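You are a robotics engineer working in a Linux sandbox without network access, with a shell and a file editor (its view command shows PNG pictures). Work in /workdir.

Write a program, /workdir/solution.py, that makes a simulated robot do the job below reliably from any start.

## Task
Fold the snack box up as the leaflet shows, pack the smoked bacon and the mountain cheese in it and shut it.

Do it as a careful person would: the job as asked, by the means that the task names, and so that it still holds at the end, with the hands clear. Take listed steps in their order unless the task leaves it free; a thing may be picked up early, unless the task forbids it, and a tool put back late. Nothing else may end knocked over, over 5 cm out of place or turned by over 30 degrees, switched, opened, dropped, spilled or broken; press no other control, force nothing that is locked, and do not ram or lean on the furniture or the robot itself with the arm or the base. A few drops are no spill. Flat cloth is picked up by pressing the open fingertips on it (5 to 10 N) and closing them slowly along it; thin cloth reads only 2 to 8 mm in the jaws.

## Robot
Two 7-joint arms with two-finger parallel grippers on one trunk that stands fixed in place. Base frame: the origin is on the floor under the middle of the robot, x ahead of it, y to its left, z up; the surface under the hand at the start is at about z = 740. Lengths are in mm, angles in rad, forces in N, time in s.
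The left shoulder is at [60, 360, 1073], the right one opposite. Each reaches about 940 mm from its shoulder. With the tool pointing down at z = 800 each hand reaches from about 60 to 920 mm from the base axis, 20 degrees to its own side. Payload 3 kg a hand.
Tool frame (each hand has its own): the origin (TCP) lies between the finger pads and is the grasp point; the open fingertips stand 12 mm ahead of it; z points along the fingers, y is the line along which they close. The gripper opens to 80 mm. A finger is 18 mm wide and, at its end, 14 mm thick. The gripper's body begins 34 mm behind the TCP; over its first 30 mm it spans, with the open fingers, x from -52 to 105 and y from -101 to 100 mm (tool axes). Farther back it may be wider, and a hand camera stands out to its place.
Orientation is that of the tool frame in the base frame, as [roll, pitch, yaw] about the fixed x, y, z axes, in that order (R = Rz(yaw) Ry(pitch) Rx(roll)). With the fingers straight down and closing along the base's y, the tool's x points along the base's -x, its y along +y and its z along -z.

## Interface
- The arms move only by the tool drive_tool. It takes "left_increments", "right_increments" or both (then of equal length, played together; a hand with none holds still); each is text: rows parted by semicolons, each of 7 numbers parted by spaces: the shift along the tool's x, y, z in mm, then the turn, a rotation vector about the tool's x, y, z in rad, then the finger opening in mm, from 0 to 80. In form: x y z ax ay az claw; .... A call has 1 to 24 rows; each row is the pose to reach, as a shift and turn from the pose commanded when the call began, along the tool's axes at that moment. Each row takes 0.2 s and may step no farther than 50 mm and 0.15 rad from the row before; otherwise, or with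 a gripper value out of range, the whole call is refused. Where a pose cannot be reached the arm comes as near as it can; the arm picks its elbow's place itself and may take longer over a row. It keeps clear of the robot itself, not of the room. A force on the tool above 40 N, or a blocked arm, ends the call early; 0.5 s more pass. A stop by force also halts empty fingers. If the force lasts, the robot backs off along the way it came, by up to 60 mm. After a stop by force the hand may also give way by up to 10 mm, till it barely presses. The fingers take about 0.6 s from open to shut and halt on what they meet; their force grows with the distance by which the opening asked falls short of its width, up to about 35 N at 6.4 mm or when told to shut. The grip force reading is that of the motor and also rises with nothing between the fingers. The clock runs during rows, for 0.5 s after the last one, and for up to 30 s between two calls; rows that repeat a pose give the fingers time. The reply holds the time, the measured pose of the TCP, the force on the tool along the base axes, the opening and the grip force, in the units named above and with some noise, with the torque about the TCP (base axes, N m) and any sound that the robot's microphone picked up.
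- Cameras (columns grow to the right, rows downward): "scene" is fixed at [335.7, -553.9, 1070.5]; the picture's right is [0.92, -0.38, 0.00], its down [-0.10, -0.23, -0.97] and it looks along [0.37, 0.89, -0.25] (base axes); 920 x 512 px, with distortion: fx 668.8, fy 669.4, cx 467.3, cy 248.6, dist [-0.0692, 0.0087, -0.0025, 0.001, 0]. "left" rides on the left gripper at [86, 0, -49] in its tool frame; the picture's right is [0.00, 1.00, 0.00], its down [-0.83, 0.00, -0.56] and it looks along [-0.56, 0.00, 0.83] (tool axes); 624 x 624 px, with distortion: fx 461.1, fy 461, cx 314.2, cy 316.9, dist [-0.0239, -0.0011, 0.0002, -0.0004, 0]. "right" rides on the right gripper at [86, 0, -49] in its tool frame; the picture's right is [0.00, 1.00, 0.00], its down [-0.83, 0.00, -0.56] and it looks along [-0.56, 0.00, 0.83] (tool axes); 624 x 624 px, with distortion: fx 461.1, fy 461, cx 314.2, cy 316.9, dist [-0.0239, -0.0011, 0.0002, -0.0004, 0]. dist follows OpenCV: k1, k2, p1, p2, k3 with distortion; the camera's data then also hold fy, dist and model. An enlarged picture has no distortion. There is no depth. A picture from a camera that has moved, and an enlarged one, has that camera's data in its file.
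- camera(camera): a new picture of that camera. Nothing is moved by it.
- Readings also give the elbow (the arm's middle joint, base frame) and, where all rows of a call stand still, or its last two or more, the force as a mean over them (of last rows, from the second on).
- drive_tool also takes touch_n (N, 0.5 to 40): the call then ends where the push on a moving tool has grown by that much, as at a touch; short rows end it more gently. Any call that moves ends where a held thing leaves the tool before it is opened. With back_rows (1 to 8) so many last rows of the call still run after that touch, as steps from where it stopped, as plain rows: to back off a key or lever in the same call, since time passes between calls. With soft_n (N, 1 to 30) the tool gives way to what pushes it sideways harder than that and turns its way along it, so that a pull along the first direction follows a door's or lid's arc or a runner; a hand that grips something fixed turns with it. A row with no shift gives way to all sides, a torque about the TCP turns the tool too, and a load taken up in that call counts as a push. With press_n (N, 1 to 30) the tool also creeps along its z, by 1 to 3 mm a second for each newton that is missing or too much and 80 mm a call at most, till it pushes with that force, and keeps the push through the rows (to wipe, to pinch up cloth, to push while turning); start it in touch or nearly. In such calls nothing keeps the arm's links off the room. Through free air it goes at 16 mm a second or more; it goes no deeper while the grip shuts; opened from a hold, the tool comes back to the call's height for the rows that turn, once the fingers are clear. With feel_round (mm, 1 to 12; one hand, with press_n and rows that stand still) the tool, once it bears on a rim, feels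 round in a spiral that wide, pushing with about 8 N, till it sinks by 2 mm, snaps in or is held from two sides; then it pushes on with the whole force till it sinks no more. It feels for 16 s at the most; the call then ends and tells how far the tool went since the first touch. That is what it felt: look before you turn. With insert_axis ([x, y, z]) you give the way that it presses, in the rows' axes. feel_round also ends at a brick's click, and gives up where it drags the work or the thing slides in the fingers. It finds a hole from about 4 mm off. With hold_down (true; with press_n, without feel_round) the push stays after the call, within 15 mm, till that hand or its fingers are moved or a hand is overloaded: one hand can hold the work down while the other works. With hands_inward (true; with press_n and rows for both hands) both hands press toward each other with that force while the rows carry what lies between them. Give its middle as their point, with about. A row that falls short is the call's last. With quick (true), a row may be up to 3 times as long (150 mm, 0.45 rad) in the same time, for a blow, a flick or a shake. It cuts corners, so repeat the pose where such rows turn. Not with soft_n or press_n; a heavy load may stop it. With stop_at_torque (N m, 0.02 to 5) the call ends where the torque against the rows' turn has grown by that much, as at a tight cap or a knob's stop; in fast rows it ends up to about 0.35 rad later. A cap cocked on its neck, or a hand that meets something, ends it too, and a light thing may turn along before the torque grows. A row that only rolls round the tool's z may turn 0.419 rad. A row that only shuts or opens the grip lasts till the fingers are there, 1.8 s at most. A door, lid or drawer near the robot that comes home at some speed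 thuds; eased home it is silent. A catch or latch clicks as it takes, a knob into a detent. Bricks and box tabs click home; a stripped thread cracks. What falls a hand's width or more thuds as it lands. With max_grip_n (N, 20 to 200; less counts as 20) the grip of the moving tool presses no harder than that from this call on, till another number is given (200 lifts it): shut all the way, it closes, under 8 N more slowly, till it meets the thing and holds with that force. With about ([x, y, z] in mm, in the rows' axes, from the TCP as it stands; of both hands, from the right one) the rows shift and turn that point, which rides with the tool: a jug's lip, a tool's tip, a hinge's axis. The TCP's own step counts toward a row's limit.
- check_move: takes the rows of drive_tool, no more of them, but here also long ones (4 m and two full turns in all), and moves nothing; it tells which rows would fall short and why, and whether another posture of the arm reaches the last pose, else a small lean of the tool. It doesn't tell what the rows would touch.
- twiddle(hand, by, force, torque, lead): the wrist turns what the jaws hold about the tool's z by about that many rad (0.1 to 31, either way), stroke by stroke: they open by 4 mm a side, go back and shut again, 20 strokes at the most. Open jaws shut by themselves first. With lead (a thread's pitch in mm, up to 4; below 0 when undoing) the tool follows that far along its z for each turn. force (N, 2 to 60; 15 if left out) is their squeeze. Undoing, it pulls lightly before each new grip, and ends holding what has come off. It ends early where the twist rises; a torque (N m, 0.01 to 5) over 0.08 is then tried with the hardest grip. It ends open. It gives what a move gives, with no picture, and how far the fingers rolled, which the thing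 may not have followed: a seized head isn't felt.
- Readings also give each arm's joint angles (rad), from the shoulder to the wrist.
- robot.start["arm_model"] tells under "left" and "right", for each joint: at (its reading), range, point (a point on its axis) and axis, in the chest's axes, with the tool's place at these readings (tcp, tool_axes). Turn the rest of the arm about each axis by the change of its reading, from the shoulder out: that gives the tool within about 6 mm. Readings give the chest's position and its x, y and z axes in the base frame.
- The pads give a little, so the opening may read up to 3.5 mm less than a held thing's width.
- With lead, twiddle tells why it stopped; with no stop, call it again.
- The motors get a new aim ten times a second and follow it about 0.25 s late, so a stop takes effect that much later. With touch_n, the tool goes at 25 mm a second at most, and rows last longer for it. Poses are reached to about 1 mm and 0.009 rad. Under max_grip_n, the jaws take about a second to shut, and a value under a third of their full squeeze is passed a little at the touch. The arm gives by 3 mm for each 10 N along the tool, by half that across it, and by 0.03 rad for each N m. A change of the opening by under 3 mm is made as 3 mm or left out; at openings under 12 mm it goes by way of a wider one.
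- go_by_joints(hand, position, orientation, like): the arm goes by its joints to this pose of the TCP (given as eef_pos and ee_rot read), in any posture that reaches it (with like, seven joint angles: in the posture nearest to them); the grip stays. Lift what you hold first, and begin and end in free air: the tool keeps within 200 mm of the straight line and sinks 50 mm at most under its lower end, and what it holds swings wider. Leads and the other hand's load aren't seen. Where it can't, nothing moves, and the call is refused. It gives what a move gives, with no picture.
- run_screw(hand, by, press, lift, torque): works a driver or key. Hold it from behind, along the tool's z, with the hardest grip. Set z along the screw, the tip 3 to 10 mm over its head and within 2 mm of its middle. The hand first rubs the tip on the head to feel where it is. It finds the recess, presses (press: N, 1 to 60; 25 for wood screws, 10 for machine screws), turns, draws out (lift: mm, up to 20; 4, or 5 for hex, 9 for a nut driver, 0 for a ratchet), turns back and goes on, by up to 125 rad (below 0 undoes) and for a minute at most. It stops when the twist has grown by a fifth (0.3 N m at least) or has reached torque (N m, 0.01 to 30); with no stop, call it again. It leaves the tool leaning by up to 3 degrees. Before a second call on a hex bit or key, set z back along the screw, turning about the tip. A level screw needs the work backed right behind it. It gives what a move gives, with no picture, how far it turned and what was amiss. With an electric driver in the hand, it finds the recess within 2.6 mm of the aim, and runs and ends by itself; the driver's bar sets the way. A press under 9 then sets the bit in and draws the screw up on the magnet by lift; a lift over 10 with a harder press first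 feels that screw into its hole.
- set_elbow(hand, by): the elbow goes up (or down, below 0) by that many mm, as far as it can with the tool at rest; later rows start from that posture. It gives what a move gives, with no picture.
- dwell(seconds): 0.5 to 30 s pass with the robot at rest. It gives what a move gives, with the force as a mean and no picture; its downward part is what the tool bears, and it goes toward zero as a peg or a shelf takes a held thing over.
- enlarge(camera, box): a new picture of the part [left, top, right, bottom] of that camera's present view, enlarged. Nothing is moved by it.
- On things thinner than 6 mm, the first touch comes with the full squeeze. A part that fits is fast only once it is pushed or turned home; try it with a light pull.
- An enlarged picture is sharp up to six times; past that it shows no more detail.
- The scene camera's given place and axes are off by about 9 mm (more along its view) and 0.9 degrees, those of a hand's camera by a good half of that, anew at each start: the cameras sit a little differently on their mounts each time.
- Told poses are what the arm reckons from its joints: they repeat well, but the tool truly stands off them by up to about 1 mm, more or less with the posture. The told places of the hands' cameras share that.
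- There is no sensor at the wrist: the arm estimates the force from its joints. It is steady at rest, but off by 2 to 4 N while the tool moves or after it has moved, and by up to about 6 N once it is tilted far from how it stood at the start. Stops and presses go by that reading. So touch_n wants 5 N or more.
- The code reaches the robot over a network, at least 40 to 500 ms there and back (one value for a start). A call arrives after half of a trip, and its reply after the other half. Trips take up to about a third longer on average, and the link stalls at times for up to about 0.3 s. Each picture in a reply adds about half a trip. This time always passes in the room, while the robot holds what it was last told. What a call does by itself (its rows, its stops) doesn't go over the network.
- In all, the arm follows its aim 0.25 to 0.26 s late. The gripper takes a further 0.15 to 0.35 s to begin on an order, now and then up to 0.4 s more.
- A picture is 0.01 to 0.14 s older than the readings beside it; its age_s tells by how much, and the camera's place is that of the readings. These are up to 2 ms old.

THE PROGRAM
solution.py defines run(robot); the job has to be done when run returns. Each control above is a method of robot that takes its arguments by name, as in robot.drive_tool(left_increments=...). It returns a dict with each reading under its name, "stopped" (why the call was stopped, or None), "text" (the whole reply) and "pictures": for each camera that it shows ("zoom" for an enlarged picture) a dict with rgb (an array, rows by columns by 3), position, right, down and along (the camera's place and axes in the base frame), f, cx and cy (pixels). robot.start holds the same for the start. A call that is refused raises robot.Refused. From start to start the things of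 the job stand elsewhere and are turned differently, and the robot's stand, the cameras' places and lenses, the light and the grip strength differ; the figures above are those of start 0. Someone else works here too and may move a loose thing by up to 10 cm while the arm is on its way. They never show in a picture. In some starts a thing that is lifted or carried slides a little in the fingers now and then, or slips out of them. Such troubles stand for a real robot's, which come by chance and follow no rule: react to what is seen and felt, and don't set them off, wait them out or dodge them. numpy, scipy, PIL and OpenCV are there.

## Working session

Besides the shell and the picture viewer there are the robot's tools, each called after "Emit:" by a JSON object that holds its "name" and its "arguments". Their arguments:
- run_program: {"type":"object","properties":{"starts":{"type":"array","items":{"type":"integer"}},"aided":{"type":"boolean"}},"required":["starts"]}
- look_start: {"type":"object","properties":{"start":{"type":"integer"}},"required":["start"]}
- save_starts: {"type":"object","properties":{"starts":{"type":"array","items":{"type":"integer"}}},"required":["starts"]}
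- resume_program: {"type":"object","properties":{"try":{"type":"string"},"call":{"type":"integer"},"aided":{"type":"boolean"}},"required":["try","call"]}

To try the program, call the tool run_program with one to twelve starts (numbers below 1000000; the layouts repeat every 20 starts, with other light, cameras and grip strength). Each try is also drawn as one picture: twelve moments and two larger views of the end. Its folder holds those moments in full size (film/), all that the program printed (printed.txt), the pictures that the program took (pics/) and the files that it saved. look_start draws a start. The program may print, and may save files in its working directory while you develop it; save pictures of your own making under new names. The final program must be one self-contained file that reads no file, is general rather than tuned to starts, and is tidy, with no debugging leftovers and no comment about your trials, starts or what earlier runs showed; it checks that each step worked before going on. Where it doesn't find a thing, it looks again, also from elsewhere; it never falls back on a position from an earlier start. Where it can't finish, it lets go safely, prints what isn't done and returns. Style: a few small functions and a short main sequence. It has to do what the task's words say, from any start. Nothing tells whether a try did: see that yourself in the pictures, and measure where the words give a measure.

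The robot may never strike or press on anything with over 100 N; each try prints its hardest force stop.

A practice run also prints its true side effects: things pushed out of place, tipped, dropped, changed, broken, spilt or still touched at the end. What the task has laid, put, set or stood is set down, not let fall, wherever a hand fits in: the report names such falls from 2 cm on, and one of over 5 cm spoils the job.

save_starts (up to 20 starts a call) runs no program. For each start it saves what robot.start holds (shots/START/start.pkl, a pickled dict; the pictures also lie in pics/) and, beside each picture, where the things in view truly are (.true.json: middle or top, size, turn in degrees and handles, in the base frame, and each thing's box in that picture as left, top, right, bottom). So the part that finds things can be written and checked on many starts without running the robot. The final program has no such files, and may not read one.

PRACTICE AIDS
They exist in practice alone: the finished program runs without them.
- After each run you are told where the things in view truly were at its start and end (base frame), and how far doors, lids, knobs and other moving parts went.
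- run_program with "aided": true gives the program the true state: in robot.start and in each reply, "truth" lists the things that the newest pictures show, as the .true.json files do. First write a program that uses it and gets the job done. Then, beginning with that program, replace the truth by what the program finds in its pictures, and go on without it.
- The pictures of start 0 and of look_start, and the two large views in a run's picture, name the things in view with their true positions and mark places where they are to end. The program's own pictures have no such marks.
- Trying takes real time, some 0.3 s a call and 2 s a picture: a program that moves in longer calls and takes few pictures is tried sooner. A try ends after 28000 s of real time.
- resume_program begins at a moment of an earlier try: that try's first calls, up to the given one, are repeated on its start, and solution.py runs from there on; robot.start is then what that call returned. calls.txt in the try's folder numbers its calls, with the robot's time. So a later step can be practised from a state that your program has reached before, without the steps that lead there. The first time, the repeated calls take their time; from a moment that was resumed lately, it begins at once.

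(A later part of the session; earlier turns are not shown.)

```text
truly, parts that move: snack box left back ear turns from 90 (shut) to 0 (open) degrees: 0 at the start, -27.2 to 143.2 on the way, 89.6 at the end; snack box left front ear turns from 90 (shut) to 0 (open) degrees: -0 at the start, -29.5 to 148 on the way, 89.6 at the end; snack box back wall turns from 90 (shut) to 0 (open) degrees: -0 at the start, -0.2 to 90.5 on the way, 89.9 at the end; snack box left side turns from 90 (shut) to 0 (open) degrees: 0 at the start, -0.1 to 147.1 on the way, 89.3 at the end; snack box inner wall turns from 90 (shut) to 0 (open) degrees: 0 at the start, 0 to 108.8 on the way, 89 at the end; snack box left lid wing turns from 90 (shut) to 0 (open) degrees: 0 at the start, -0.1 to 157.1 on the way, 92.3 at the end; snack box lid turns from 90 (shut) to 0 (open) degrees: 0 at the start, -0.1 to 91.4 on the way, 91.4 at the end; snack box wall top turns from 90 (shut) to 0 (open) degrees: -0 at the start, -0 to 97.3 on the way, 90.1 at the end
The box is folded, packed and shut.

start 2306: the program ran to its end; ended at 813 s after 342 calls; force stops 0; side effects: none; picture: runs/088_start2306/film.png
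truly, at the start (base frame, mm): snack box middle [680.0, 127.0, 741.0], turned 0.0 degrees; smoked bacon middle [702.0, -226.0, 757.0], turned -87.0 degrees; snack box inside top [680.0, 129.0, 743.0], turned 0.0 degrees; mountain cheese middle [610.0, -231.0, 757.0], turned -87.0 degrees; snack box left side middle [565.0, 127.0, 741.0], turned to 0.0 degrees (shut 90.0, open 0.0); snack box left back ear middle [564.0, 247.0, 741.0], turned to 0.0 degrees (shut 90.0, open 0.0); snack box left front ear middle [566.0, 4.0, 741.0], turned to -0.0 degrees (shut 90.0, open 0.0); snack box back wall middle [680.0, 248.0, 741.0], turned to -0.0 degrees (shut 90.0, open 0.0); picnic board middle [656.0, -228.0, 744.0], turned -87.0 degrees; snack box left lid wing middle [573.0, 366.0, 741.0], turned to 0.0 degrees (shut 90.0, open 0.0); snack box front wall middle [681.0, 7.0, 741.0], turned to -0.0 degrees (shut 90.0, open 0.0); snack box wall top middle [681.0, -21.0, 741.0], turned to -0.0 degrees (shut 90.0, open 0.0); snack box lid middle [679.0, 364.0, 741.0], turned to 0.0 degrees (shut 90.0, open 0.0); snack box inner wall middle [682.0, -48.0, 741.0], turned to 0.0 degrees (shut 90.0, open 0.0); snack box right side middle [796.0, 128.0, 741.0], turned to 0.0 degrees (shut 90.0, open 0.0); snack box right back ear middle [795.0, 248.0, 741.0], turned to 0.0 degrees (shut 90.0, open 0.0)
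truly, at the end (base frame, mm): snack box middle [561.0, -20.0, 741.0], turned 1.0 degrees; snack box inside top [561.0, -19.0, 743.0], turned 1.0 degrees; snack box wall top middle [564.0, -114.0, 790.0], turned to 89.3 degrees (shut 90.0, open 0.0); snack box front wall middle [564.0, -117.0, 766.0], turned to 89.4 degrees (shut 90.0, open 0.0); snack box inner wall middle [564.0, -110.0, 766.0], turned to 89.8 degrees (shut 90.0, open 0.0); picnic board middle [656.0, -228.0, 744.0], turned -87.0 degrees; snack box lid flap middle [563.0, -106.0, 765.0], turned to 88.0 degrees (shut 90.0, open 0.0); snack box lid middle [561.0, -15.0, 787.0], turned to 92.1 degrees (shut 90.0, open 0.0); snack box left lid wing middle [475.0, -20.0, 768.0], turned to 92.5 degrees (shut 90.0, open 0.0); snack box right lid wing middle [649.0, -15.0, 768.0], turned to 88.2 degrees (shut 90.0, open 0.0); snack box left side middle [470.0, -23.0, 766.0], turned to 89.3 degrees (shut 90.0, open 0.0); snack box right side middle [653.0, -18.0, 766.0], turned to 89.3 degrees (shut 90.0, open 0.0); snack box back wall middle [559.0, 77.0, 766.0], turned to 89.4 degrees (shut 90.0, open 0.0); snack box left back ear middle [494.0, 72.0, 766.0], turned to 89.5 degrees (shut 90.0, open 0.0)
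truly, parts that move: snack box left side turns from 90 (shut) to 0 (open) degrees: 0 at the start, -0.1 to 146.7 on the way, 89.3 at the end; snack box left back ear turns from 90 (shut) to 0 (open) degrees: 0 at the start, -26.3 to 146.7 on the way, 89.5 at the end; snack box left front ear turns from 90 (shut) to 0 (open) degrees: -0 at the start, -27.9 to 146.6 on the way, 89.6 at the end; snack box back wall turns from 90 (shut) to 0 (open) degrees: -0 at the start, -0 to 90.5 on the way, 89.4 at the end; snack box left lid wing turns from 90 (shut) to 0 (open) degrees: 0 at the start, -0.1 to 157.7 on the way, 92.5 at the end; snack box front wall turns from 90 (shut) to 0 (open) degrees: -0 at the start, -0 to 92.2 on the way, 89.4 at the end; snack box wall top turns from 90 (shut) to 0 (open) degrees: -0 at the start, -0 to 96.6 on the way, 89.3 at the end; snack box lid turns from 90 (shut) to 0 (open) degrees: 0 at the start, 0 to 92.1 on the way, 92.1 at the end
The box is folded, packed and shut.

start 2408: the program ran to its end; ended at 1023 s after 375 calls; force stops 0; side effects: none; picture: runs/088_start2408/film.png
truly, at the start (base frame, mm): snack box middle [484.0, 273.0, 741.0], turned 31.0 degrees; smoked bacon middle [544.0, -63.0, 757.0], turned -103.0 degrees; snack box inside top [483.0, 274.0, 743.0], turned 31.0 degrees; mountain cheese middle [454.0, -42.0, 757.0], turned -103.0 degrees; picnic board middle [499.0, -52.0, 744.0], turned -103.0 degrees; snack box left side middle [384.0, 214.0, 741.0], turned to 0.0 degrees (shut 90.0, open 0.0); snack box back wall middle [422.0, 377.0, 741.0], turned to -0.0 degrees (shut 90.0, open 0.0); snack box right side middle [583.0, 332.0, 741.0], turned to 0.0 degrees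 (shut 90.0, open 0.0); snack box front wall middle [545.0, 169.0, 741.0], turned to -0.0 degrees (shut 90.0, open 0.0); snack box left back ear middle [323.0, 318.0, 741.0], turned to 0.0 degrees (shut 90.0, open 0.0); snack box wall top middle [559.0, 145.0, 741.0], turned to -0.0 degrees (shut 90.0, open 0.0); snack box right back ear middle [522.0, 435.0, 741.0], turned to 0.0 degrees (shut 90.0, open 0.0); snack box left front ear middle [447.0, 109.0, 741.0], turned to -0.0 degrees (shut 90.0, open 0.0); snack box right front ear middle [646.0, 226.0, 741.0], turned to -0.0 degrees (shut 90.0, open 0.0); snack box inner wall middle [573.0, 122.0, 741.0], turned to 0.0 degrees (shut 90.0, open 0.0); leaflet middle [784.0, 251.0, 873.0], turned -93.0 degrees
truly, at the end (base frame, mm): snack box middle [490.0, 165.0, 741.0], turned -1.0 degrees; snack box inside top [490.0, 167.0, 743.0], turned -1.0 degrees; picnic board middle [499.0, -52.0, 744.0], turned -103.0 degrees; snack box wall top middle [488.0, 72.0, 790.0], turned to 88.7 degrees (shut 90.0, open 0.0); snack box front wall middle [487.0, 68.0, 766.0], turned to 89.4 degrees (shut 90.0, open 0.0); snack box inner wall middle [488.0, 75.0, 766.0], turned to 90.4 degrees (shut 90.0, open 0.0); snack box lid flap middle [488.0, 79.0, 766.0], turned to 88.6 degrees (shut 90.0, open 0.0); snack box left front ear middle [425.0, 73.0, 766.0], turned to 89.6 degrees (shut 90.0, open 0.0); snack box lid middle [490.0, 170.0, 788.0], turned to 91.6 degrees (shut 90.0, open 0.0); snack box right lid wing middle [576.0, 165.0, 769.0], turned to 92.3 degrees (shut 90.0, open 0.0); snack box left lid wing middle [403.0, 170.0, 769.0], turned to 90.7 degrees (shut 90.0, open 0.0); snack box left side middle [398.0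, 168.0, 766.0], turned to 89.3 degrees (shut 90.0, open 0.0); snack box right side middle [582.0, 163.0, 766.0], turned to 89.3 degrees (shut 90.0, open 0.0); snack box back wall middle [492.0, 262.0, 766.0], turned to 89.6 degrees (shut 90.0, open 0.0); snack box left back ear middle [428.0, 260.0, 766.0], turned to 89.6 degrees (shut 90.0, open 0.0); red t-shirt middle [830.0, 714.0, 768.0], its own corners (two of the hem, then the upper outer ends) [[825.0, 654.0, 776.0], [805.0, 707.0, 741.0], [841.0, 767.0, 741.0], [867.0, 613.0, 755.0]], the middle of its top edge [891.0, 713.0, 743.0], 20% lying open
truly, parts that move: snack box left side turns from 90 (shut) to 0 (open) degrees: 0 at the start, 0 to 146.7 on the way, 89.3 at the end; snack box back wall turns from 90 (shut) to 0 (open) degrees: -0 at the start, -0.4 to 90.5 on the way, 89.6 at the end; snack box right side turns from 90 (shut) to 0 (open) degrees: 0 at the start, 0 to 144.7 on the way, 89.3 at the end; snack box front wall turns from 90 (shut) to 0 (open) degrees: -0 at the start, -0 to 92.8 on the way, 89.4 at the end; snack box left back ear turns from 90 (shut) to 0 (open) degrees: 0 at the start, -26 to 146.6 on the way, 89.6 at the end; snack box wall top turns from 90 (shut) to 0 (open) degrees: -0 at the start, -0 to 97.1 on the way, 88.7 at the end; snack box right back ear turns from 90 (shut) to 0 (open) degrees: 0 at the start, -23.9 to 143.3 on the way, 89.6 at the end; snack box left front ear turns from 90 (shut) to 0 (open) degrees: -0 at the start, -28 to 146.1 on the way, 89.6 at the end
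The box is folded, packed and shut.

start 2509: the program ran to its end; ended at 874 s after 338 calls; force stops 0; side effects: none; picture: runs/088_start2509/film.png
truly, at the start (base frame, mm): snack box middle [728.0, 54.0, 741.0], turned 5.0 degrees; smoked bacon middle [674.0, -275.0, 757.0], turned 95.0 degrees; snack box inside top [728.0, 56.0, 743.0], turned 5.0 degrees; mountain cheese middle [765.0, -267.0, 757.0], turned 95.0 degrees; snack box left back ear middle [602.0, 163.0, 741.0], turned to 0.0 degrees (shut 90.0, open 0.0); snack box left lid wing middle [601.0, 283.0, 741.0], turned to 0.0 degrees (shut 90.0, open 0.0); snack box left side middle [613.0, 44.0, 741.0], turned to 0.0 degrees (shut 90.0, open 0.0); snack box back wall middle [717.0, 174.0, 741.0], turned to -0.0 degrees (shut 90.0, open 0.0); picnic board middle [719.0, -271.0, 744.0], turned 95.0 degrees; snack box lid middle [707.0, 289.0, 741.0], turned to 0.0 degrees (shut 90.0, open 0.0); snack box left front ear middle [624.0, -78.0, 741.0], turned to -0.0 degrees (shut 90.0, open 0.0); snack box lid flap middle [697.0, 400.0, 741.0], turned to 0.0 degrees (shut 90.0, open 0.0)
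truly, at the end (base frame, mm): snack box middle [564.0, -63.0, 741.0], turned 0.0 degrees; snack box inside top [564.0, -61.0, 743.0], turned 0.0 degrees; snack box wall top middle [564.0, -157.0, 790.0], turned to 88.5 degrees (shut 90.0, open 0.0); snack box front wall middle [564.0, -160.0, 766.0], turned to 89.4 degrees (shut 90.0, open 0.0); snack box inner wall middle [564.0, -153.0, 766.0], turned to 90.6 degrees (shut 90.0, open 0.0); snack box lid flap middle [564.0, -149.0, 767.0], turned to 88.8 degrees (shut 90.0, open 0.0); snack box left front ear middle [501.0, -157.0, 766.0], turned to 89.6 degrees (shut 90.0, open 0.0); picnic board middle [719.0, -271.0, 744.0], turned 95.0 degrees; snack box lid middle [564.0, -58.0, 788.0], turned to 91.3 degrees (shut 90.0, open 0.0); snack box left lid wing middle [478.0, -61.0, 769.0], turned to 93.6 degrees (shut 90.0, open 0.0); snack box right lid wing middle [651.0, -61.0, 769.0], turned to 89.1 degrees (shut 90.0, open 0.0); snack box left side middle [472.0, -63.0, 766.0], turned to 89.2 degrees (shut 90.0, open 0.0); snack box right side middle [655.0, -63.0, 766.0], turned to 89.2 degrees (shut 90.0, open 0.0); snack box back wall middle [563.0, 34.0, 766.0], turned to 89.6 degrees (shut 90.0, open 0.0); snack box left back ear middle [499.0, 30.0, 766.0], turned to 89.6 degrees (shut 90.0, open 0.0)
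truly, parts that move: snack box left back ear turns from 90 (shut) to 0 (open) degrees: 0 at the start, -26 to 145.2 on the way, 89.6 at the end; snack box left lid wing turns from 90 (shut) to 0 (open) degrees: 0 at the start, -0.1 to 159.2 on the way, 93.6 at the end; snack box left side turns from 90 (shut) to 0 (open) degrees: 0 at the start, 0 to 146.8 on the way, 89.2 at the end; snack box back wall turns from 90 (shut) to 0 (open) degrees: -0 at the start, -0 to 90.5 on the way, 89.6 at the end; snack box lid turns from 90 (shut) to 0 (open) degrees: 0 at the start, -1 to 91.3 on the way, 91.3 at the end; snack box left front ear turns from 90 (shut) to 0 (open) degrees: -0 at the start, -28.4 to 147.7 on the way, 89.6 at the end; snack box lid flap turns from 90 (shut) to 0 (open) degrees: 0 at the start, 0 to 119.3 on the way, 88.8 at the end; snack box inner wall turns from 90 (shut) to 0 (open) degrees: 0 at the start, 0 to 112.8 on the way, 90.6 at the end
The box is folded, packed and shut.

start 2611: the program ran to its end; ended at 822 s after 337 calls; force stops 0; side effects: none; picture: runs/088_start2611/film.png
truly, at the start (base frame, mm): snack box middle [611.0, 36.0, 741.0], turned -7.0 degrees; smoked bacon middle [656.0, -256.0, 757.0], turned -76.0 degrees; snack box inside top [611.0, 38.0, 743.0], turned -7.0 degrees; mountain cheese middle [567.0, -278.0, 757.0], turned -76.0 degrees; picnic board middle [611.0, -267.0, 744.0], turned -76.0 degrees; snack box left back ear middle [510.0, 169.0, 741.0], turned to 0.0 degrees (shut 90.0, open 0.0); snack box left side middle [496.0, 50.0, 741.0], turned to 0.0 degrees (shut 90.0, open 0.0); snack box back wall middle [625.0, 156.0, 741.0], turned to -0.0 degrees (shut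 90.0, open 0.0); snack box inner wall middle [590.0, -137.0, 741.0], turned to 0.0 degrees (shut 90.0, open 0.0); snack box left lid wing middle [534.0, 287.0, 741.0], turned to 0.0 degrees (shut 90.0, open 0.0); snack box wall top middle [593.0, -111.0, 741.0], turned to -0.0 degrees (shut 90.0, open 0.0); snack box left front ear middle [482.0, -72.0, 741.0], turned to -0.0 degrees (shut 90.0, open 0.0); snack box lid middle [639.0, 271.0, 741.0], turned to 0.0 degrees (shut 90.0, open 0.0); snack box front wall middle [597.0, -83.0, 741.0], turned to -0.0 degrees (shut 90.0, open 0.0); snack box right back ear middle [740.0, 142.0, 741.0], turned to 0.0 degrees (shut 90.0, open 0.0); snack box right side middle [726.0, 23.0, 741.0], turned to 0.0 degrees (shut 90.0, open 0.0)
truly, at the end (base frame, mm): snack box middle [514.0, -48.0, 741.0], turned 0.0 degrees; snack box inside top [514.0, -46.0, 743.0], turned 0.0 degrees; snack box wall top middle [514.0, -142.0, 790.0], turned to 89.7 degrees (shut 90.0, open 0.0); snack box front wall middle [514.0, -145.0, 766.0], turned to 89.4 degrees (shut 90.0, open 0.0); snack box inner wall middle [514.0, -138.0, 766.0], turned to 89.4 degrees (shut 90.0, open 0.0); snack box lid flap middle [514.0, -134.0, 766.0], turned to 88.0 degrees (shut 90.0, open 0.0); picnic board middle [611.0, -267.0, 744.0], turned -76.0 degrees; snack box left front ear middle [451.0, -142.0, 766.0], turned to 89.6 degrees (shut 90.0, open 0.0); snack box lid middle [514.0, -42.0, 788.0], turned to 92.0 degrees (shut 90.0, open 0.0); snack box right lid wing middle [601.0, -45.0, 769.0], turned to 89.8 degrees (shut 90.0, open 0.0); snack box left lid wing middle [427.0, -45.0, 769.0], turned to 90.6 degrees (shut 90.0, open 0.0); snack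 box right side middle [606.0, -48.0, 766.0], turned to 89.3 degrees (shut 90.0, open 0.0); snack box left side middle [422.0, -48.0, 766.0], turned to 89.3 degrees (shut 90.0, open 0.0); snack box back wall middle [514.0, 49.0, 766.0], turned to 89.1 degrees (shut 90.0, open 0.0); snack box left back ear middle [449.0, 45.0, 766.0], turned to 89.5 degrees (shut 90.0, open 0.0)
truly, parts that move: snack box left back ear turns from 90 (shut) to 0 (open) degrees: 0 at the start, -26.5 to 143.1 on the way, 89.5 at the end; snack box left side turns from 90 (shut) to 0 (open) degrees: 0 at the start, 0 to 146.7 on the way, 89.3 at the end; snack box back wall turns from 90 (shut) to 0 (open) degrees: -0 at the start, -0.3 to 90.5 on the way, 89.1 at the end; snack box inner wall turns from 90 (shut) to 0 (open) degrees: 0 at the start, 0 to 108.9 on the way, 89.4 at the end; snack box left lid wing turns from 90 (shut) to 0 (open) degrees: 0 at the start, 0 to 154.5 on the way, 90.6 at the end; snack box wall top turns from 90 (shut) to 0 (open) degrees: -0 at the start, -0 to 97.4 on the way, 89.7 at the end; snack box left front ear turns from 90 (shut) to 0 (open) degrees: -0 at the start, -27.9 to 147.7 on the way, 89.6 at the end; snack box lid turns from 90 (shut) to 0 (open) degrees: 0 at the start, -0.1 to 92 on the way, 92 at the end
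The box is folded, packed and shut.

start 2715: the program ran to its end; ended at 928 s after 334 calls; force stops 0; side effects: none; picture: runs/088_start2715/film.png
truly, at the start (base frame, mm): snack box middle [609.0, 96.0, 741.0], turned 9.0 degrees; smoked bacon middle [670.0, -207.0, 757.0], turned -91.0 degrees; snack box inside top [609.0, 97.0, 743.0], turned 9.0 degrees; mountain cheese middle [578.0, -205.0, 757.0], turned -91.0 degrees; snack box left back ear middle [476.0, 196.0, 741.0], turned to 0.0 degrees (shut 90.0, open 0.0); snack box back wall middle [590.0, 215.0, 741.0], turned to -0.0 degrees (shut 90.0, open 0.0); snack box left lid wing middle [466.0, 315.0, 741.0], turned to 0.0 degrees (shut 90.0, open 0.0); snack box lid middle [571.0, 329.0, 741.0], turned to 0.0 degrees (shut 90.0, open 0.0); picnic board middle [624.0, -206.0, 744.0], turned -91.0 degrees; snack box left side middle [495.0, 77.0, 741.0], turned to 0.0 degrees (shut 90.0, open 0.0); snack box right back ear middle [704.0, 233.0, 741.0], turned to 0.0 degrees (shut 90.0, open 0.0); snack box right lid wing middle [675.0, 349.0, 741.0], turned to 0.0 degrees (shut 90.0, open 0.0); snack box lid flap middle [553.0, 439.0, 741.0], turned to 0.0 degrees (shut 90.0, open 0.0); snack box left front ear middle [515.0, -44.0, 741.0], turned to -0.0 degrees (shut 90.0, open 0.0); snack box inner wall middle [637.0, -77.0, 741.0], turned to 0.0 degrees (shut 90.0, open 0.0); snack box right side middle [723.0, 114.0, 741.0], turned to 0.0 degrees (shut 90.0, open 0.0)
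truly, at the end (base frame, mm): snack box middle [513.0, -10.0, 741.0], turned 0.0 degrees; snack box inside top [513.0, -8.0, 743.0], turned 0.0 degrees; snack box wall top middle [513.0, -103.0, 790.0], turned to 88.5 degrees (shut 90.0, open 0.0); snack box front wall middle [513.0, -107.0, 766.0], turned to 89.4 degrees (shut 90.0, open 0.0); snack box inner wall middle [513.0, -100.0, 766.0], turned to 90.7 degrees (shut 90.0, open 0.0); snack box lid flap middle [513.0, -96.0, 767.0], turned to 88.9 degrees (shut 90.0, open 0.0); snack box left front ear middle [450.0, -103.0, 766.0], turned to 89.6 degrees (shut 90.0, open 0.0); picnic board middle [624.0, -206.0, 744.0], turned -91.0 degrees; snack box lid middle [513.0, -5.0, 788.0], turned to 91.3 degrees (shut 90.0, open 0.0); snack box left lid wing middle [427.0, -7.0, 769.0], turned to 91.5 degrees (shut 90.0, open 0.0); snack box right lid wing middle [600.0, -8.0, 769.0], turned to 91.2 degrees (shut 90.0, open 0.0); snack box left side middle [421.0, -9.0, 766.0], turned to 89.2 degrees (shut 90.0, open 0.0); snack box right side middle [605.0, -10.0, 766.0], turned to 89.2 degrees (shut 90.0, open 0.0); snack box back wall middle [514.0, 87.0, 766.0], turned to 89.6 degrees (shut 90.0, open 0.0); snack box left back ear middle [449.0, 84.0, 766.0], turned to 89.6 degrees (shut 90.0, open 0.0)
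truly, parts that move: snack box left back ear turns from 90 (shut) to 0 (open) degrees: 0 at the start, -27 to 143 on the way, 89.6 at the end; snack box back wall turns from 90 (shut) to 0 (open) degrees: -0 at the start, -0.4 to 90.5 on the way, 89.6 at the end; snack box left lid wing turns from 90 (shut) to 0 (open) degrees: 0 at the start, 0 to 155.4 on the way, 91.5 at the end; snack box lid turns from 90 (shut) to 0 (open) degrees: 0 at the start, -0.9 to 91.3 on the way, 91.3 at the end; snack box left side turns from 90 (shut) to 0 (open) degrees: 0 at the start, 0 to 146.8 on the way, 89.2 at the end; snack box right back ear turns from 90 (shut) to 0 (open) degrees: 0 at the start, -12.4 to 146 on the way, 89.6 at the end; snack box right lid wing turns from 90 (shut) to 0 (open) degrees: 0 at the start, 0 to 155.1 on the way, 91.2 at the end; snack box lid flap turns from 90 (shut) to 0 (open) degrees: 0 at the start, 0 to 117.2 on the way, 88.9 at the end
The box is folded, packed and shut.

start 2804: the program ran to its end; ended at 989 s after 376 calls; force stops 1, the hardest at 40 N; side effects: none; picture: runs/088_start2804/film.png
truly, at the start (base frame, mm): snack box middle [559.0, 274.0, 741.0], turned 10.0 degrees; smoked bacon middle [622.0, -63.0, 757.0], turned -80.0 degrees; snack box inside top [559.0, 275.0, 743.0], turned 10.0 degrees; mountain cheese middle [532.0, -79.0, 757.0], turned -80.0 degrees; picnic board middle [577.0, -71.0, 744.0], turned -80.0 degrees; snack box back wall middle [539.0, 393.0, 741.0], turned to -0.0 degrees (shut 90.0, open 0.0); snack box left back ear middle [425.0, 373.0, 741.0], turned to 0.0 degrees (shut 90.0, open 0.0); snack box left side middle [445.0, 254.0, 741.0], turned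 to 0.0 degrees (shut 90.0, open 0.0); snack box right back ear middle [653.0, 411.0, 741.0], turned to 0.0 degrees (shut 90.0, open 0.0); snack box right side middle [673.0, 293.0, 741.0], turned to 0.0 degrees (shut 90.0, open 0.0); snack box lid middle [520.0, 506.0, 741.0], turned to 0.0 degrees (shut 90.0, open 0.0); snack box front wall middle [579.0, 154.0, 741.0], turned to -0.0 degrees (shut 90.0, open 0.0); snack box left lid wing middle [415.0, 492.0, 741.0], turned to 0.0 degrees (shut 90.0, open 0.0); snack box right lid wing middle [623.0, 527.0, 741.0], turned to 0.0 degrees (shut 90.0, open 0.0); snack box wall top middle [584.0, 127.0, 741.0], turned to -0.0 degrees (shut 90.0, open 0.0); snack box left front ear middle [465.0, 134.0, 741.0], turned to -0.0 degrees (shut 90.0, open 0.0)
truly, at the end (base frame, mm): snack box middle [531.0, 145.0, 741.0], turned -2.0 degrees; snack box inside top [531.0, 147.0, 743.0], turned -2.0 degrees; snack box wall top middle [529.0, 52.0, 790.0], turned to 89.3 degrees (shut 90.0, open 0.0); picnic board middle [577.0, -71.0, 744.0], turned -80.0 degrees; snack box front wall middle [529.0, 48.0, 766.0], turned to 89.4 degrees (shut 90.0, open 0.0); snack box inner wall middle [529.0, 56.0, 766.0], turned to 89.9 degrees (shut 90.0, open 0.0); snack box lid flap middle [529.0, 59.0, 767.0], turned to 89.4 degrees (shut 90.0, open 0.0); snack box left front ear middle [466.0, 54.0, 766.0], turned to 89.6 degrees (shut 90.0, open 0.0); snack box lid middle [532.0, 150.0, 788.0], turned to 90.8 degrees (shut 90.0, open 0.0); snack box left lid wing middle [444.0, 150.0, 769.0], turned to 87.7 degrees (shut 90.0, open 0.0); snack box right lid wing middle [619.0, 145.0, 769.0], turned to 87.7 degrees (shut 90.0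, open 0.0); snack box left side middle [440.0, 148.0, 766.0], turned to 89.2 degrees (shut 90.0, open 0.0); snack box right side middle [623.0, 143.0, 766.0], turned to 89.2 degrees (shut 90.0, open 0.0); snack box back wall middle [534.0, 242.0, 766.0], turned to 90.0 degrees (shut 90.0, open 0.0); snack box left back ear middle [469.0, 240.0, 766.0], turned to 89.6 degrees (shut 90.0, open 0.0); red t-shirt middle [880.0, 714.0, 768.0], its own corners (two of the hem, then the upper outer ends) [[875.0, 654.0, 776.0], [855.0, 707.0, 741.0], [891.0, 767.0, 741.0], [917.0, 613.0, 755.0]], the middle of its top edge [941.0, 713.0, 743.0], 20% lying open
truly, parts that move: snack box back wall turns from 90 (shut) to 0 (open) degrees: -0 at the start, -0.3 to 90.5 on the way, 90 at the end; snack box left back ear turns from 90 (shut) to 0 (open) degrees: 0 at the start, -26 to 146.7 on the way, 89.6 at the end; snack box left side turns from 90 (shut) to 0 (open) degrees: 0 at the start, 0 to 146.4 on the way, 89.2 at the end; snack box right back ear turns from 90 (shut) to 0 (open) degrees: 0 at the start, -17.9 to 143.8 on the way, 89.6 at the end; snack box right side turns from 90 (shut) to 0 (open) degrees: 0 at the start, 0 to 142.6 on the way, 89.2 at the end; snack box lid turns from 90 (shut) to 0 (open) degrees: 0 at the start, -0.1 to 90.8 on the way, 90.8 at the end; snack box front wall turns from 90 (shut) to 0 (open) degrees: -0 at the start, -0 to 95.3 on the way, 89.4 at the end; snack box left lid wing turns from 90 (shut) to 0 (open) degrees: 0 at the start, 0 to 149.2 on the way, 87.7 at the end
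the near side: stopped in row 10 (left hand): the force on the tool passed its limit at 40 N (the readings are from after the stop); the commanded pose is now the measured one
The box is folded, packed and shut.

start 2918: the program ran to its end; ended at 865 s after 348 calls; force stops 0; side effects: none; picture: runs/088_start2918/film.png
truly, at the start (base frame, mm): snack box middle [583.0, 186.0, 741.0], turned 25.0 degrees; smoked bacon middle [709.0, -139.0, 757.0], turned -102.0 degrees; snack box inside top [582.0, 188.0, 743.0], turned 25.0 degrees; mountain cheese middle [619.0, -119.0, 757.0], turned -102.0 degrees; picnic board middle [664.0, -129.0, 744.0], turned -102.0 degrees; snack box back wall middle [532.0, 296.0, 741.0], turned to -0.0 degrees (shut 90.0, open 0.0); snack box left back ear middle [427.0, 247.0, 741.0], turned to 0.0 degrees (shut 90.0, open 0.0); snack box lid middle [483.0, 401.0, 741.0], turned to -0.0 degrees (shut 90.0, open 0.0); snack box left side middle [478.0, 138.0, 741.0], turned to 0.0 degrees (shut 90.0, open 0.0); snack box left lid wing middle [386.0, 359.0, 741.0], turned to 0.0 degrees (shut 90.0, open 0.0); snack box right back ear middle [637.0, 344.0, 741.0], turned to 0.0 degrees (shut 90.0, open 0.0); snack box inner wall middle [656.0, 28.0, 741.0], turned to 0.0 degrees (shut 90.0, open 0.0); snack box right lid wing middle [578.0, 448.0, 741.0], turned to 0.0 degrees (shut 90.0, open 0.0); snack box right side middle [687.0, 235.0, 741.0], turned to 0.0 degrees (shut 90.0, open 0.0); snack box wall top middle [645.0, 52.0, 741.0], turned to -0.0 degrees (shut 90.0, open 0.0); snack box left front ear middle [529.0, 27.0, 741.0], turned to -0.0 degrees (shut 90.0, open 0.0)
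truly, at the end (base frame, mm): snack box middle [512.0, 85.0, 741.0], turned 1.0 degrees; snack box inside top [512.0, 86.0, 743.0], turned 1.0 degrees; snack box wall top middle [513.0, -9.0, 790.0], turned to 89.7 degrees (shut 90.0, open 0.0); snack box front wall middle [513.0, -12.0, 766.0], turned to 89.4 degrees (shut 90.0, open 0.0); snack box inner wall middle [513.0, -5.0, 766.0], turned to 89.5 degrees (shut 90.0, open 0.0); snack box lid flap middle [513.0, -2.0, 765.0], turned to 88.9 degrees (shut 90.0, open 0.0); snack box left front ear middle [450.0, -9.0, 766.0], turned to 89.6 degrees (shut 90.0, open 0.0); picnic board middle [664.0, -129.0, 744.0], turned -102.0 degrees; snack box lid middle [512.0, 89.0, 787.0], turned to 91.3 degrees (shut 90.0, open 0.0); snack box left lid wing middle [426.0, 86.0, 768.0], turned to 92.1 degrees (shut 90.0, open 0.0); snack box right lid wing middle [599.0, 87.0, 768.0], turned to 90.2 degrees (shut 90.0, open 0.0); snack box left side middle [420.0, 84.0, 766.0], turned to 89.3 degrees (shut 90.0, open 0.0); snack box right side middle [604.0, 85.0, 766.0], turned to 89.3 degrees (shut 90.0, open 0.0); snack box back wall middle [511.0, 181.0, 766.0], turned to 90.2 degrees (shut 90.0, open 0.0); snack box left back ear middle [446.0, 177.0, 766.0], turned to 89.7 degrees (shut 90.0, open 0.0)
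truly, parts that move: snack box back wall turns from 90 (shut) to 0 (open) degrees: -0 at the start, -0.2 to 90.5 on the way, 90.2 at the end; snack box left back ear turns from 90 (shut) to 0 (open) degrees: 0 at the start, -27.3 to 144.2 on the way, 89.7 at the end; snack box lid turns from 90 (shut) to 0 (open) degrees: -0 at the start, -1 to 91.3 on the way, 91.3 at the end; snack box left side turns from 90 (shut) to 0 (open) degrees: 0 at the start, 0 to 146.7 on the way, 89.3 at the end; snack box left lid wing turns from 90 (shut) to 0 (open) degrees: 0 at the start, 0 to 157.1 on the way, 92.1 at the end; snack box right back ear turns from 90 (shut) to 0 (open) degrees: 0 at the start, -15.7 to 145.4 on the way, 89.7 at the end; snack box inner wall turns from 90 (shut) to 0 (open) degrees: 0 at the start, 0 to 107.7 on the way, 89.5 at the end; snack box right lid wing turns from 90 (shut) to 0 (open) degrees: 0 at the start, 0 to 154 on the way, 90.2 at the end
The box is folded, packed and shut.

start 3007: the program ran to its end; ended at 893 s after 336 calls; force stops 0; side effects: none; picture: runs/088_start3007/film.png
truly, at the start (base frame, mm): snack box middle [584.0, 38.0, 741.0], turned -19.0 degrees; smoked bacon middle [741.0, -258.0, 757.0], turned -84.0 degrees; snack box inside top [585.0, 39.0, 743.0], turned -19.0 degrees; mountain cheese middle [650.0, -268.0, 757.0], turned -84.0 degrees; snack box back wall middle [624.0, 152.0, 741.0], turned to -0.0 degrees (shut 90.0, open 0.0); snack box left back ear middle [515.0, 189.0, 741.0], turned to 0.0 degrees (shut 90.0, open 0.0); snack box left side middle [475.0, 76.0, 741.0], turned to 0.0 degrees (shut 90.0, open 0.0); snack box inner wall middle [526.0, -127.0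, 741.0], turned to 0.0 degrees (shut 90.0, open 0.0); snack box right back ear middle [733.0, 113.0, 741.0], turned to 0.0 degrees (shut 90.0, open 0.0); snack box lid middle [663.0, 261.0, 741.0], turned to 0.0 degrees (shut 90.0, open 0.0); picnic board middle [695.0, -263.0, 744.0], turned -84.0 degrees; snack box right side middle [693.0, 0.0, 741.0], turned to 0.0 degrees (shut 90.0, open 0.0); snack box left lid wing middle [564.0, 299.0, 741.0], turned to 0.0 degrees (shut 90.0, open 0.0); snack box wall top middle [535.0, -102.0, 741.0], turned to -0.0 degrees (shut 90.0, open 0.0); snack box front wall middle [544.0, -76.0, 741.0], turned to -0.0 degrees (shut 90.0, open 0.0); snack box right lid wing middle [763.0, 229.0, 741.0], turned to 0.0 degrees (shut 90.0, open 0.0)
truly, at the end (base frame, mm): snack box middle [513.0, -54.0, 741.0], turned 1.0 degrees; snack box wall top middle [514.0, -148.0, 790.0], turned to 88.5 degrees (shut 90.0, open 0.0); snack box front wall middle [514.0, -151.0, 766.0], turned to 89.4 degrees (shut 90.0, open 0.0); snack box inner wall middle [514.0, -144.0, 766.0], turned to 90.7 degrees (shut 90.0, open 0.0); snack box lid flap middle [514.0, -140.0, 768.0], turned to 89.2 degrees (shut 90.0, open 0.0); picnic board middle [695.0, -263.0, 744.0], turned -84.0 degrees; snack box lid middle [513.0, -49.0, 789.0], turned to 90.9 degrees (shut 90.0, open 0.0); snack box left lid wing middle [427.0, -53.0, 770.0], turned to 92.8 degrees (shut 90.0, open 0.0); snack box right lid wing middle [600.0, -51.0, 770.0], turned to 87.9 degrees (shut 90.0, open 0.0); snack box left side middle [421.0, -55.0, 766.0], turned to 89.2 degrees (shut 90.0, open 0.0); snack box right side middle [604.0, -53.0, 766.0], turned to 89.2 degrees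 (shut 90.0, open 0.0); snack box back wall middle [512.0, 43.0, 766.0], turned to 89.7 degrees (shut 90.0, open 0.0); snack box left back ear middle [447.0, 38.0, 766.0], turned to 89.6 degrees (shut 90.0, open 0.0)
truly, parts that move: snack box back wall turns from 90 (shut) to 0 (open) degrees: -0 at the start, -0.2 to 90.5 on the way, 89.7 at the end; snack box left back ear turns from 90 (shut) to 0 (open) degrees: 0 at the start, -26.8 to 144.7 on the way, 89.6 at the end; snack box left side turns from 90 (shut) to 0 (open) degrees: 0 at the start, 0 to 146.8 on the way, 89.2 at the end; snack box inner wall turns from 90 (shut) to 0 (open) degrees: 0 at the start, 0 to 110.3 on the way, 90.7 at the end; snack box right back ear turns from 90 (shut) to 0 (open) degrees: 0 at the start, -15.7 to 145.2 on the way, 89.6 at the end; snack box lid turns from 90 (shut) to 0 (open) degrees: 0 at the start, -1 to 90.9 on the way, 90.9 at the end; snack box right side turns from 90 (shut) to 0 (open) degrees: 0 at the start, 0 to 141.8 on the way, 89.2 at the end; snack box left lid wing turns from 90 (shut) to 0 (open) degrees: 0 at the start, 0 to 157.8 on the way, 92.8 at the end
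The box is folded, packed and shut.

start 3112: the program ran to its end; ended at 944 s after 392 calls; force stops 1, the hardest at 40 N; side effects: none; picture: runs/088_start3112/film.png
truly, at the start (base frame, mm): snack box middle [546.0, 71.0, 741.0], turned -4.0 degrees; smoked bacon middle [553.0, -264.0, 757.0], turned -91.0 degrees; snack box inside top [546.0, 73.0, 743.0], turned -4.0 degrees; mountain cheese middle [461.0, -263.0, 757.0], turned -91.0 degrees; picnic board middle [507.0, -263.0, 744.0], turned -91.0 degrees; snack box back wall middle [554.0, 192.0, 741.0], turned to -0.0 degrees (shut 90.0, open 0.0); snack box left back ear middle [439.0, 199.0, 741.0], turned to 0.0 degrees (shut 90.0, open 0.0); snack box inner wall middle [533.0, -103.0, 741.0], turned to 0.0 degrees (shut 90.0, open 0.0); snack box lid middle [562.0, 307.0, 741.0], turned to 0.0 degrees (shut 90.0, open 0.0); snack box wall top middle [535.0, -76.0, 741.0], turned to -0.0 degrees (shut 90.0, open 0.0); snack box left side middle [430.0, 80.0, 741.0], turned to 0.0 degrees (shut 90.0, open 0.0); snack box left lid wing middle [457.0, 318.0, 741.0], turned to 0.0 degrees (shut 90.0, open 0.0); snack box right back ear middle [669.0, 183.0, 741.0], turned to 0.0 degrees (shut 90.0, open 0.0); snack box front wall middle [537.0, -49.0, 741.0], turned to -0.0 degrees (shut 90.0, open 0.0); snack box left front ear middle [422.0, -43.0, 741.0], turned to -0.0 degrees (shut 90.0, open 0.0); snack box right side middle [661.0, 63.0, 741.0], turned to 0.0 degrees (shut 90.0, open 0.0)
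truly, at the end (base frame, mm): snack box middle [488.0, -65.0, 741.0], turned -1.0 degrees; snack box inside top [488.0, -64.0, 743.0], turned -1.0 degrees; snack box wall top middle [486.0, -159.0, 790.0], turned to 90.0 degrees (shut 90.0, open 0.0); picnic board middle [507.0, -264.0, 744.0], turned -91.0 degrees; snack box front wall middle [486.0, -162.0, 766.0], turned to 89.4 degrees (shut 90.0, open 0.0); snack box inner wall middle [486.0, -155.0, 766.0], turned to 89.2 degrees (shut 90.0, open 0.0); snack box lid flap middle [486.0, -152.0, 765.0], turned to 88.0 degrees (shut 90.0, open 0.0); snack box left front ear middle [424.0, -157.0, 766.0], turned to 89.6 degrees (shut 90.0, open 0.0); snack box lid middle [489.0, -60.0, 787.0], turned to 92.1 degrees (shut 90.0, open 0.0); snack box right lid wing middle [576.0, -65.0, 768.0], turned to 87.8 degrees (shut 90.0, open 0.0); snack box left lid wing middle [402.0, -61.0, 768.0], turned to 90.1 degrees (shut 90.0, open 0.0); snack box right side middle [580.0, -68.0, 766.0], turned to 89.3 degrees (shut 90.0, open 0.0); snack box left side middle [397.0, -63.0, 766.0], turned to 89.3 degrees (shut 90.0, open 0.0); snack box back wall middle [491.0, 31.0, 766.0], turned to 89.6 degrees (shut 90.0, open 0.0); snack box left back ear middle [426.0, 29.0, 766.0], turned to 89.6 degrees (shut 90.0, open 0.0); red t-shirt middle [830.0, 514.0, 768.0], its own corners (two of the hem, then the upper outer ends) [[825.0, 454.0, 776.0], [805.0, 507.0, 741.0], [841.0, 567.0, 741.0], [867.0, 413.0, 755.0]], the middle of its top edge [890.0, 513.0, 743.0], 20% lying open
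truly, parts that move: snack box back wall turns from 90 (shut) to 0 (open) degrees: -0 at the start, -0.2 to 90.5 on the way, 89.6 at the end; snack box left back ear turns from 90 (shut) to 0 (open) degrees: 0 at the start, -25.4 to 145 on the way, 89.6 at the end; snack box inner wall turns from 90 (shut) to 0 (open) degrees: 0 at the start, 0 to 109.4 on the way, 89.2 at the end; snack box lid turns from 90 (shut) to 0 (open) degrees: 0 at the start, -1 to 92.1 on the way, 92.1 at the end; snack box wall top turns from 90 (shut) to 0 (open) degrees: -0 at the start, -0.1 to 97.4 on the way, 90 at the end; snack box left side turns from 90 (shut) to 0 (open) degrees: 0 at the start, 0 to 146.7 on the way, 89.3 at the end; snack box left lid wing turns from 90 (shut) to 0 (open) degrees: 0 at the start, 0 to 154.1 on the way, 90.1 at the end; snack box right back ear turns from 90 (shut) to 0 (open) degrees: 0 at the start, -13.1 to 146.2 on the way, 89.6 at the end
the near side: stopped in row 13 (right hand): the force on the tool passed its limit at 40 N (the readings are from after the stop); the commanded pose is now the measured one
The box is folded, packed and shut.
```

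```bash
cd /workdir && ls runs/088_start2000 runs/088_start2000/film; ls runs/088_start2000/pics | grep png | tail -12; cat mont.py | head -20; tail -32 runs/088_start2000/calls.txt | cut -c1-90 | grep -n camera
```

```text
runs/088_start2000:
calls.txt
film
film.png
pics
printed.txt
solution.py

runs/088_start2000/film:
00_0s.png
01_38s.png
02_72s.png
03_108s.png
04_163s.png
05_204s.png
06_291s.png
07_372s.png
08_516s.png
09_717s.png
10_806s.png
11_900s.png
351_left.png
355_right.png
357_right.png
365_right.png
366_right.png
368_right.png
370_right.png
379_right.png
380_right.png
400_left.png
404_right.png
405_right.png
import sys,cv2,numpy as np
def mont(files,cols,w,out):
    I=[cv2.imread(f) for f in files]; h=max(int(i.shape[0]*w/i.shape[1]) for i in I); O=[]
    for f,i in zip(files,I):
        o=np.zeros((h,w,3),'u1'); r=cv2.resize(i,(w,int(i.shape[0]*w/i.shape[1])),interpolation=cv2.INTER_AREA); o[:r.shape[0]]=r
        cv2.putText(o,f.split('/')[-1][:-4],(4,16),0,.55,(0,255,0),2); O.append(o)
    while len(O)%cols: O.append(np.zeros_like(O[0]))
    cv2.imwrite(out,np.vstack([np.hstack(O[k:k+cols]) for k in range(0,len(O),cols)]))
if __name__=='__main__': mont(sys.argv[3:],int(sys.argv[1]),int(sys.argv[2]),'/workdir/view/m.png')
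8:329 823.9 s camera
9:330 824.2 s camera
28:349 882.6 s camera
31:352 898.9 s camera
32:353 899.3 s camera
```

View /workdir/runs/088_start3112/film.png

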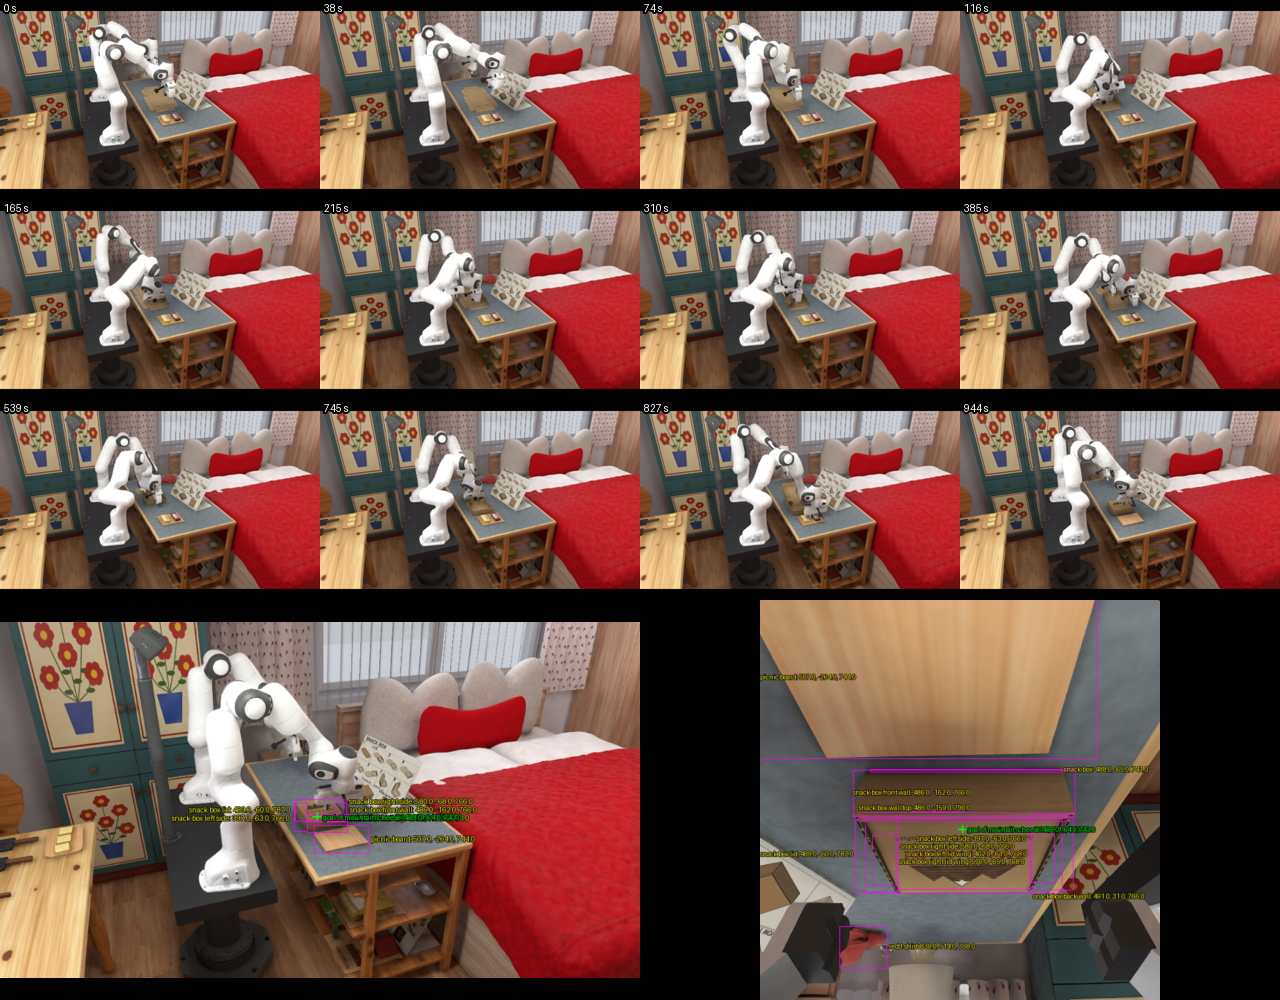

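```bash
cd /workdir && python - <<'E'
import glob,cv2,numpy as np
T=[]
for d in sorted(glob.glob('runs/088_*')):
    P=sorted(glob.glob(d+'/pics/*.png'))
    k=max(i for i,p in enumerate(P) if 'left' in p)
    a,b=[cv2.resize(cv2.imread(p)[:500],(250,200),interpolation=cv2.INTER_AREA) for p in (P[k-1],P[-1])]
    cv2.putText(a,d.split('start')[1],(4,16),0,.55,(0,255,0),2)
    T.append(np.hstack([a,b[::-1,::-1]]))
cv2.imwrite('view/end088.png',np.vstack([np.hstack(T[i:i+3]) for i in range(0,12,3)]))
E
cat runs/088_*/printed.txt | sort | uniq -c | cut -c1-140; cmp solution.py runs/088_start2000/solution.py && echo same
```

```text
     12 The box is folded, packed and shut.
      1 the near side: stopped in row 10 (left hand): the force on the tool passed its limit at 40 N (the readings are from after the stop);
      1 the near side: stopped in row 13 (right hand): the force on the tool passed its limit at 40 N (the readings are from after the stop)
same
```

View /workdir/view/end088.png

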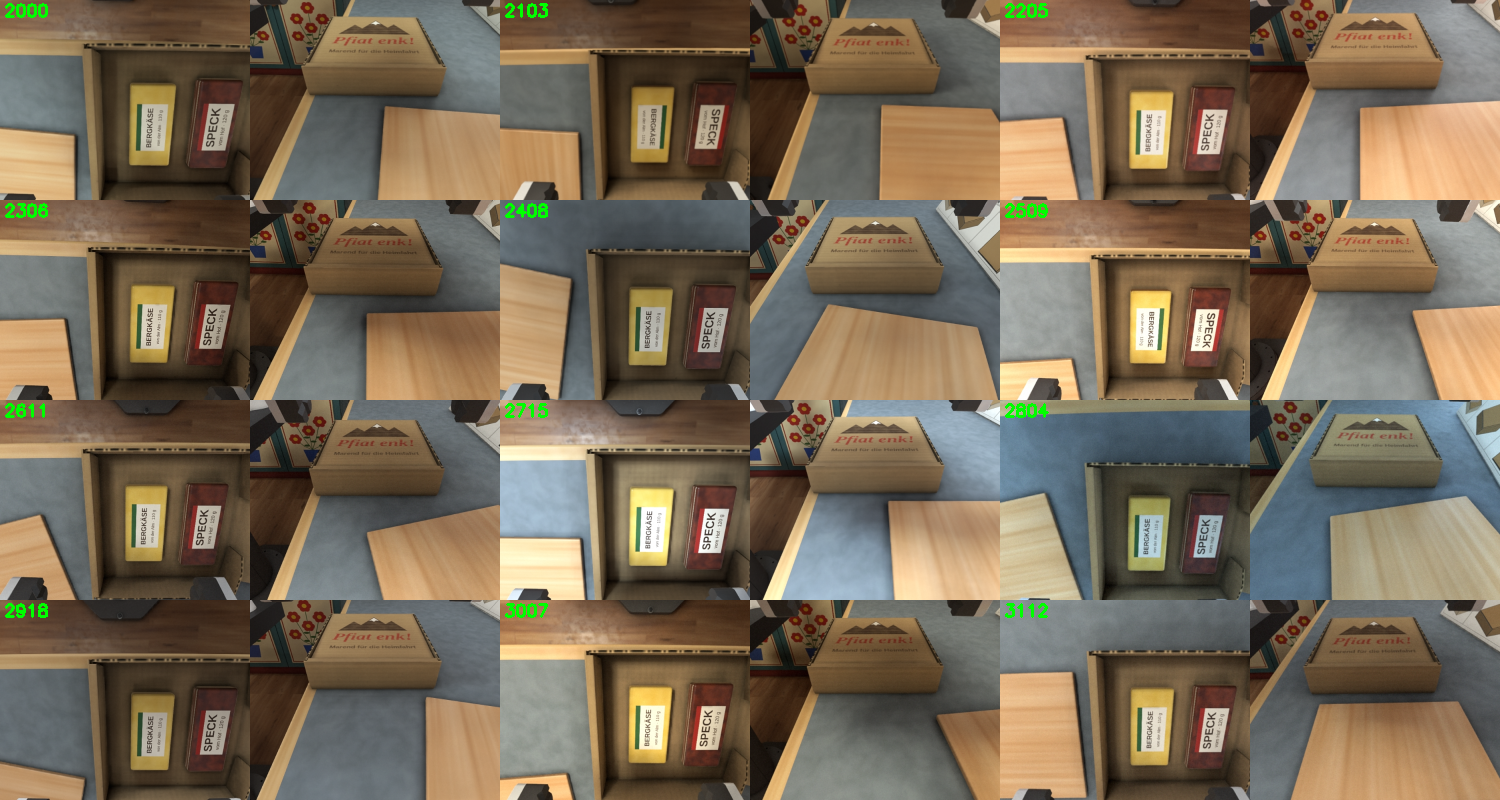

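```bash
cd /workdir && grep -H "packing" runs/076_*/printed.txt | cut -c1-150
```

```text
runs/076_start1018/printed.txt:packing the cheese: stopped in row 5 (right hand): the held thing left the tool; the commanded pose is now the measured
runs/076_start816/printed.txt:packing the cheese: stopped in row 5 (right hand): the held thing left the tool; the commanded pose is now the measured 
```

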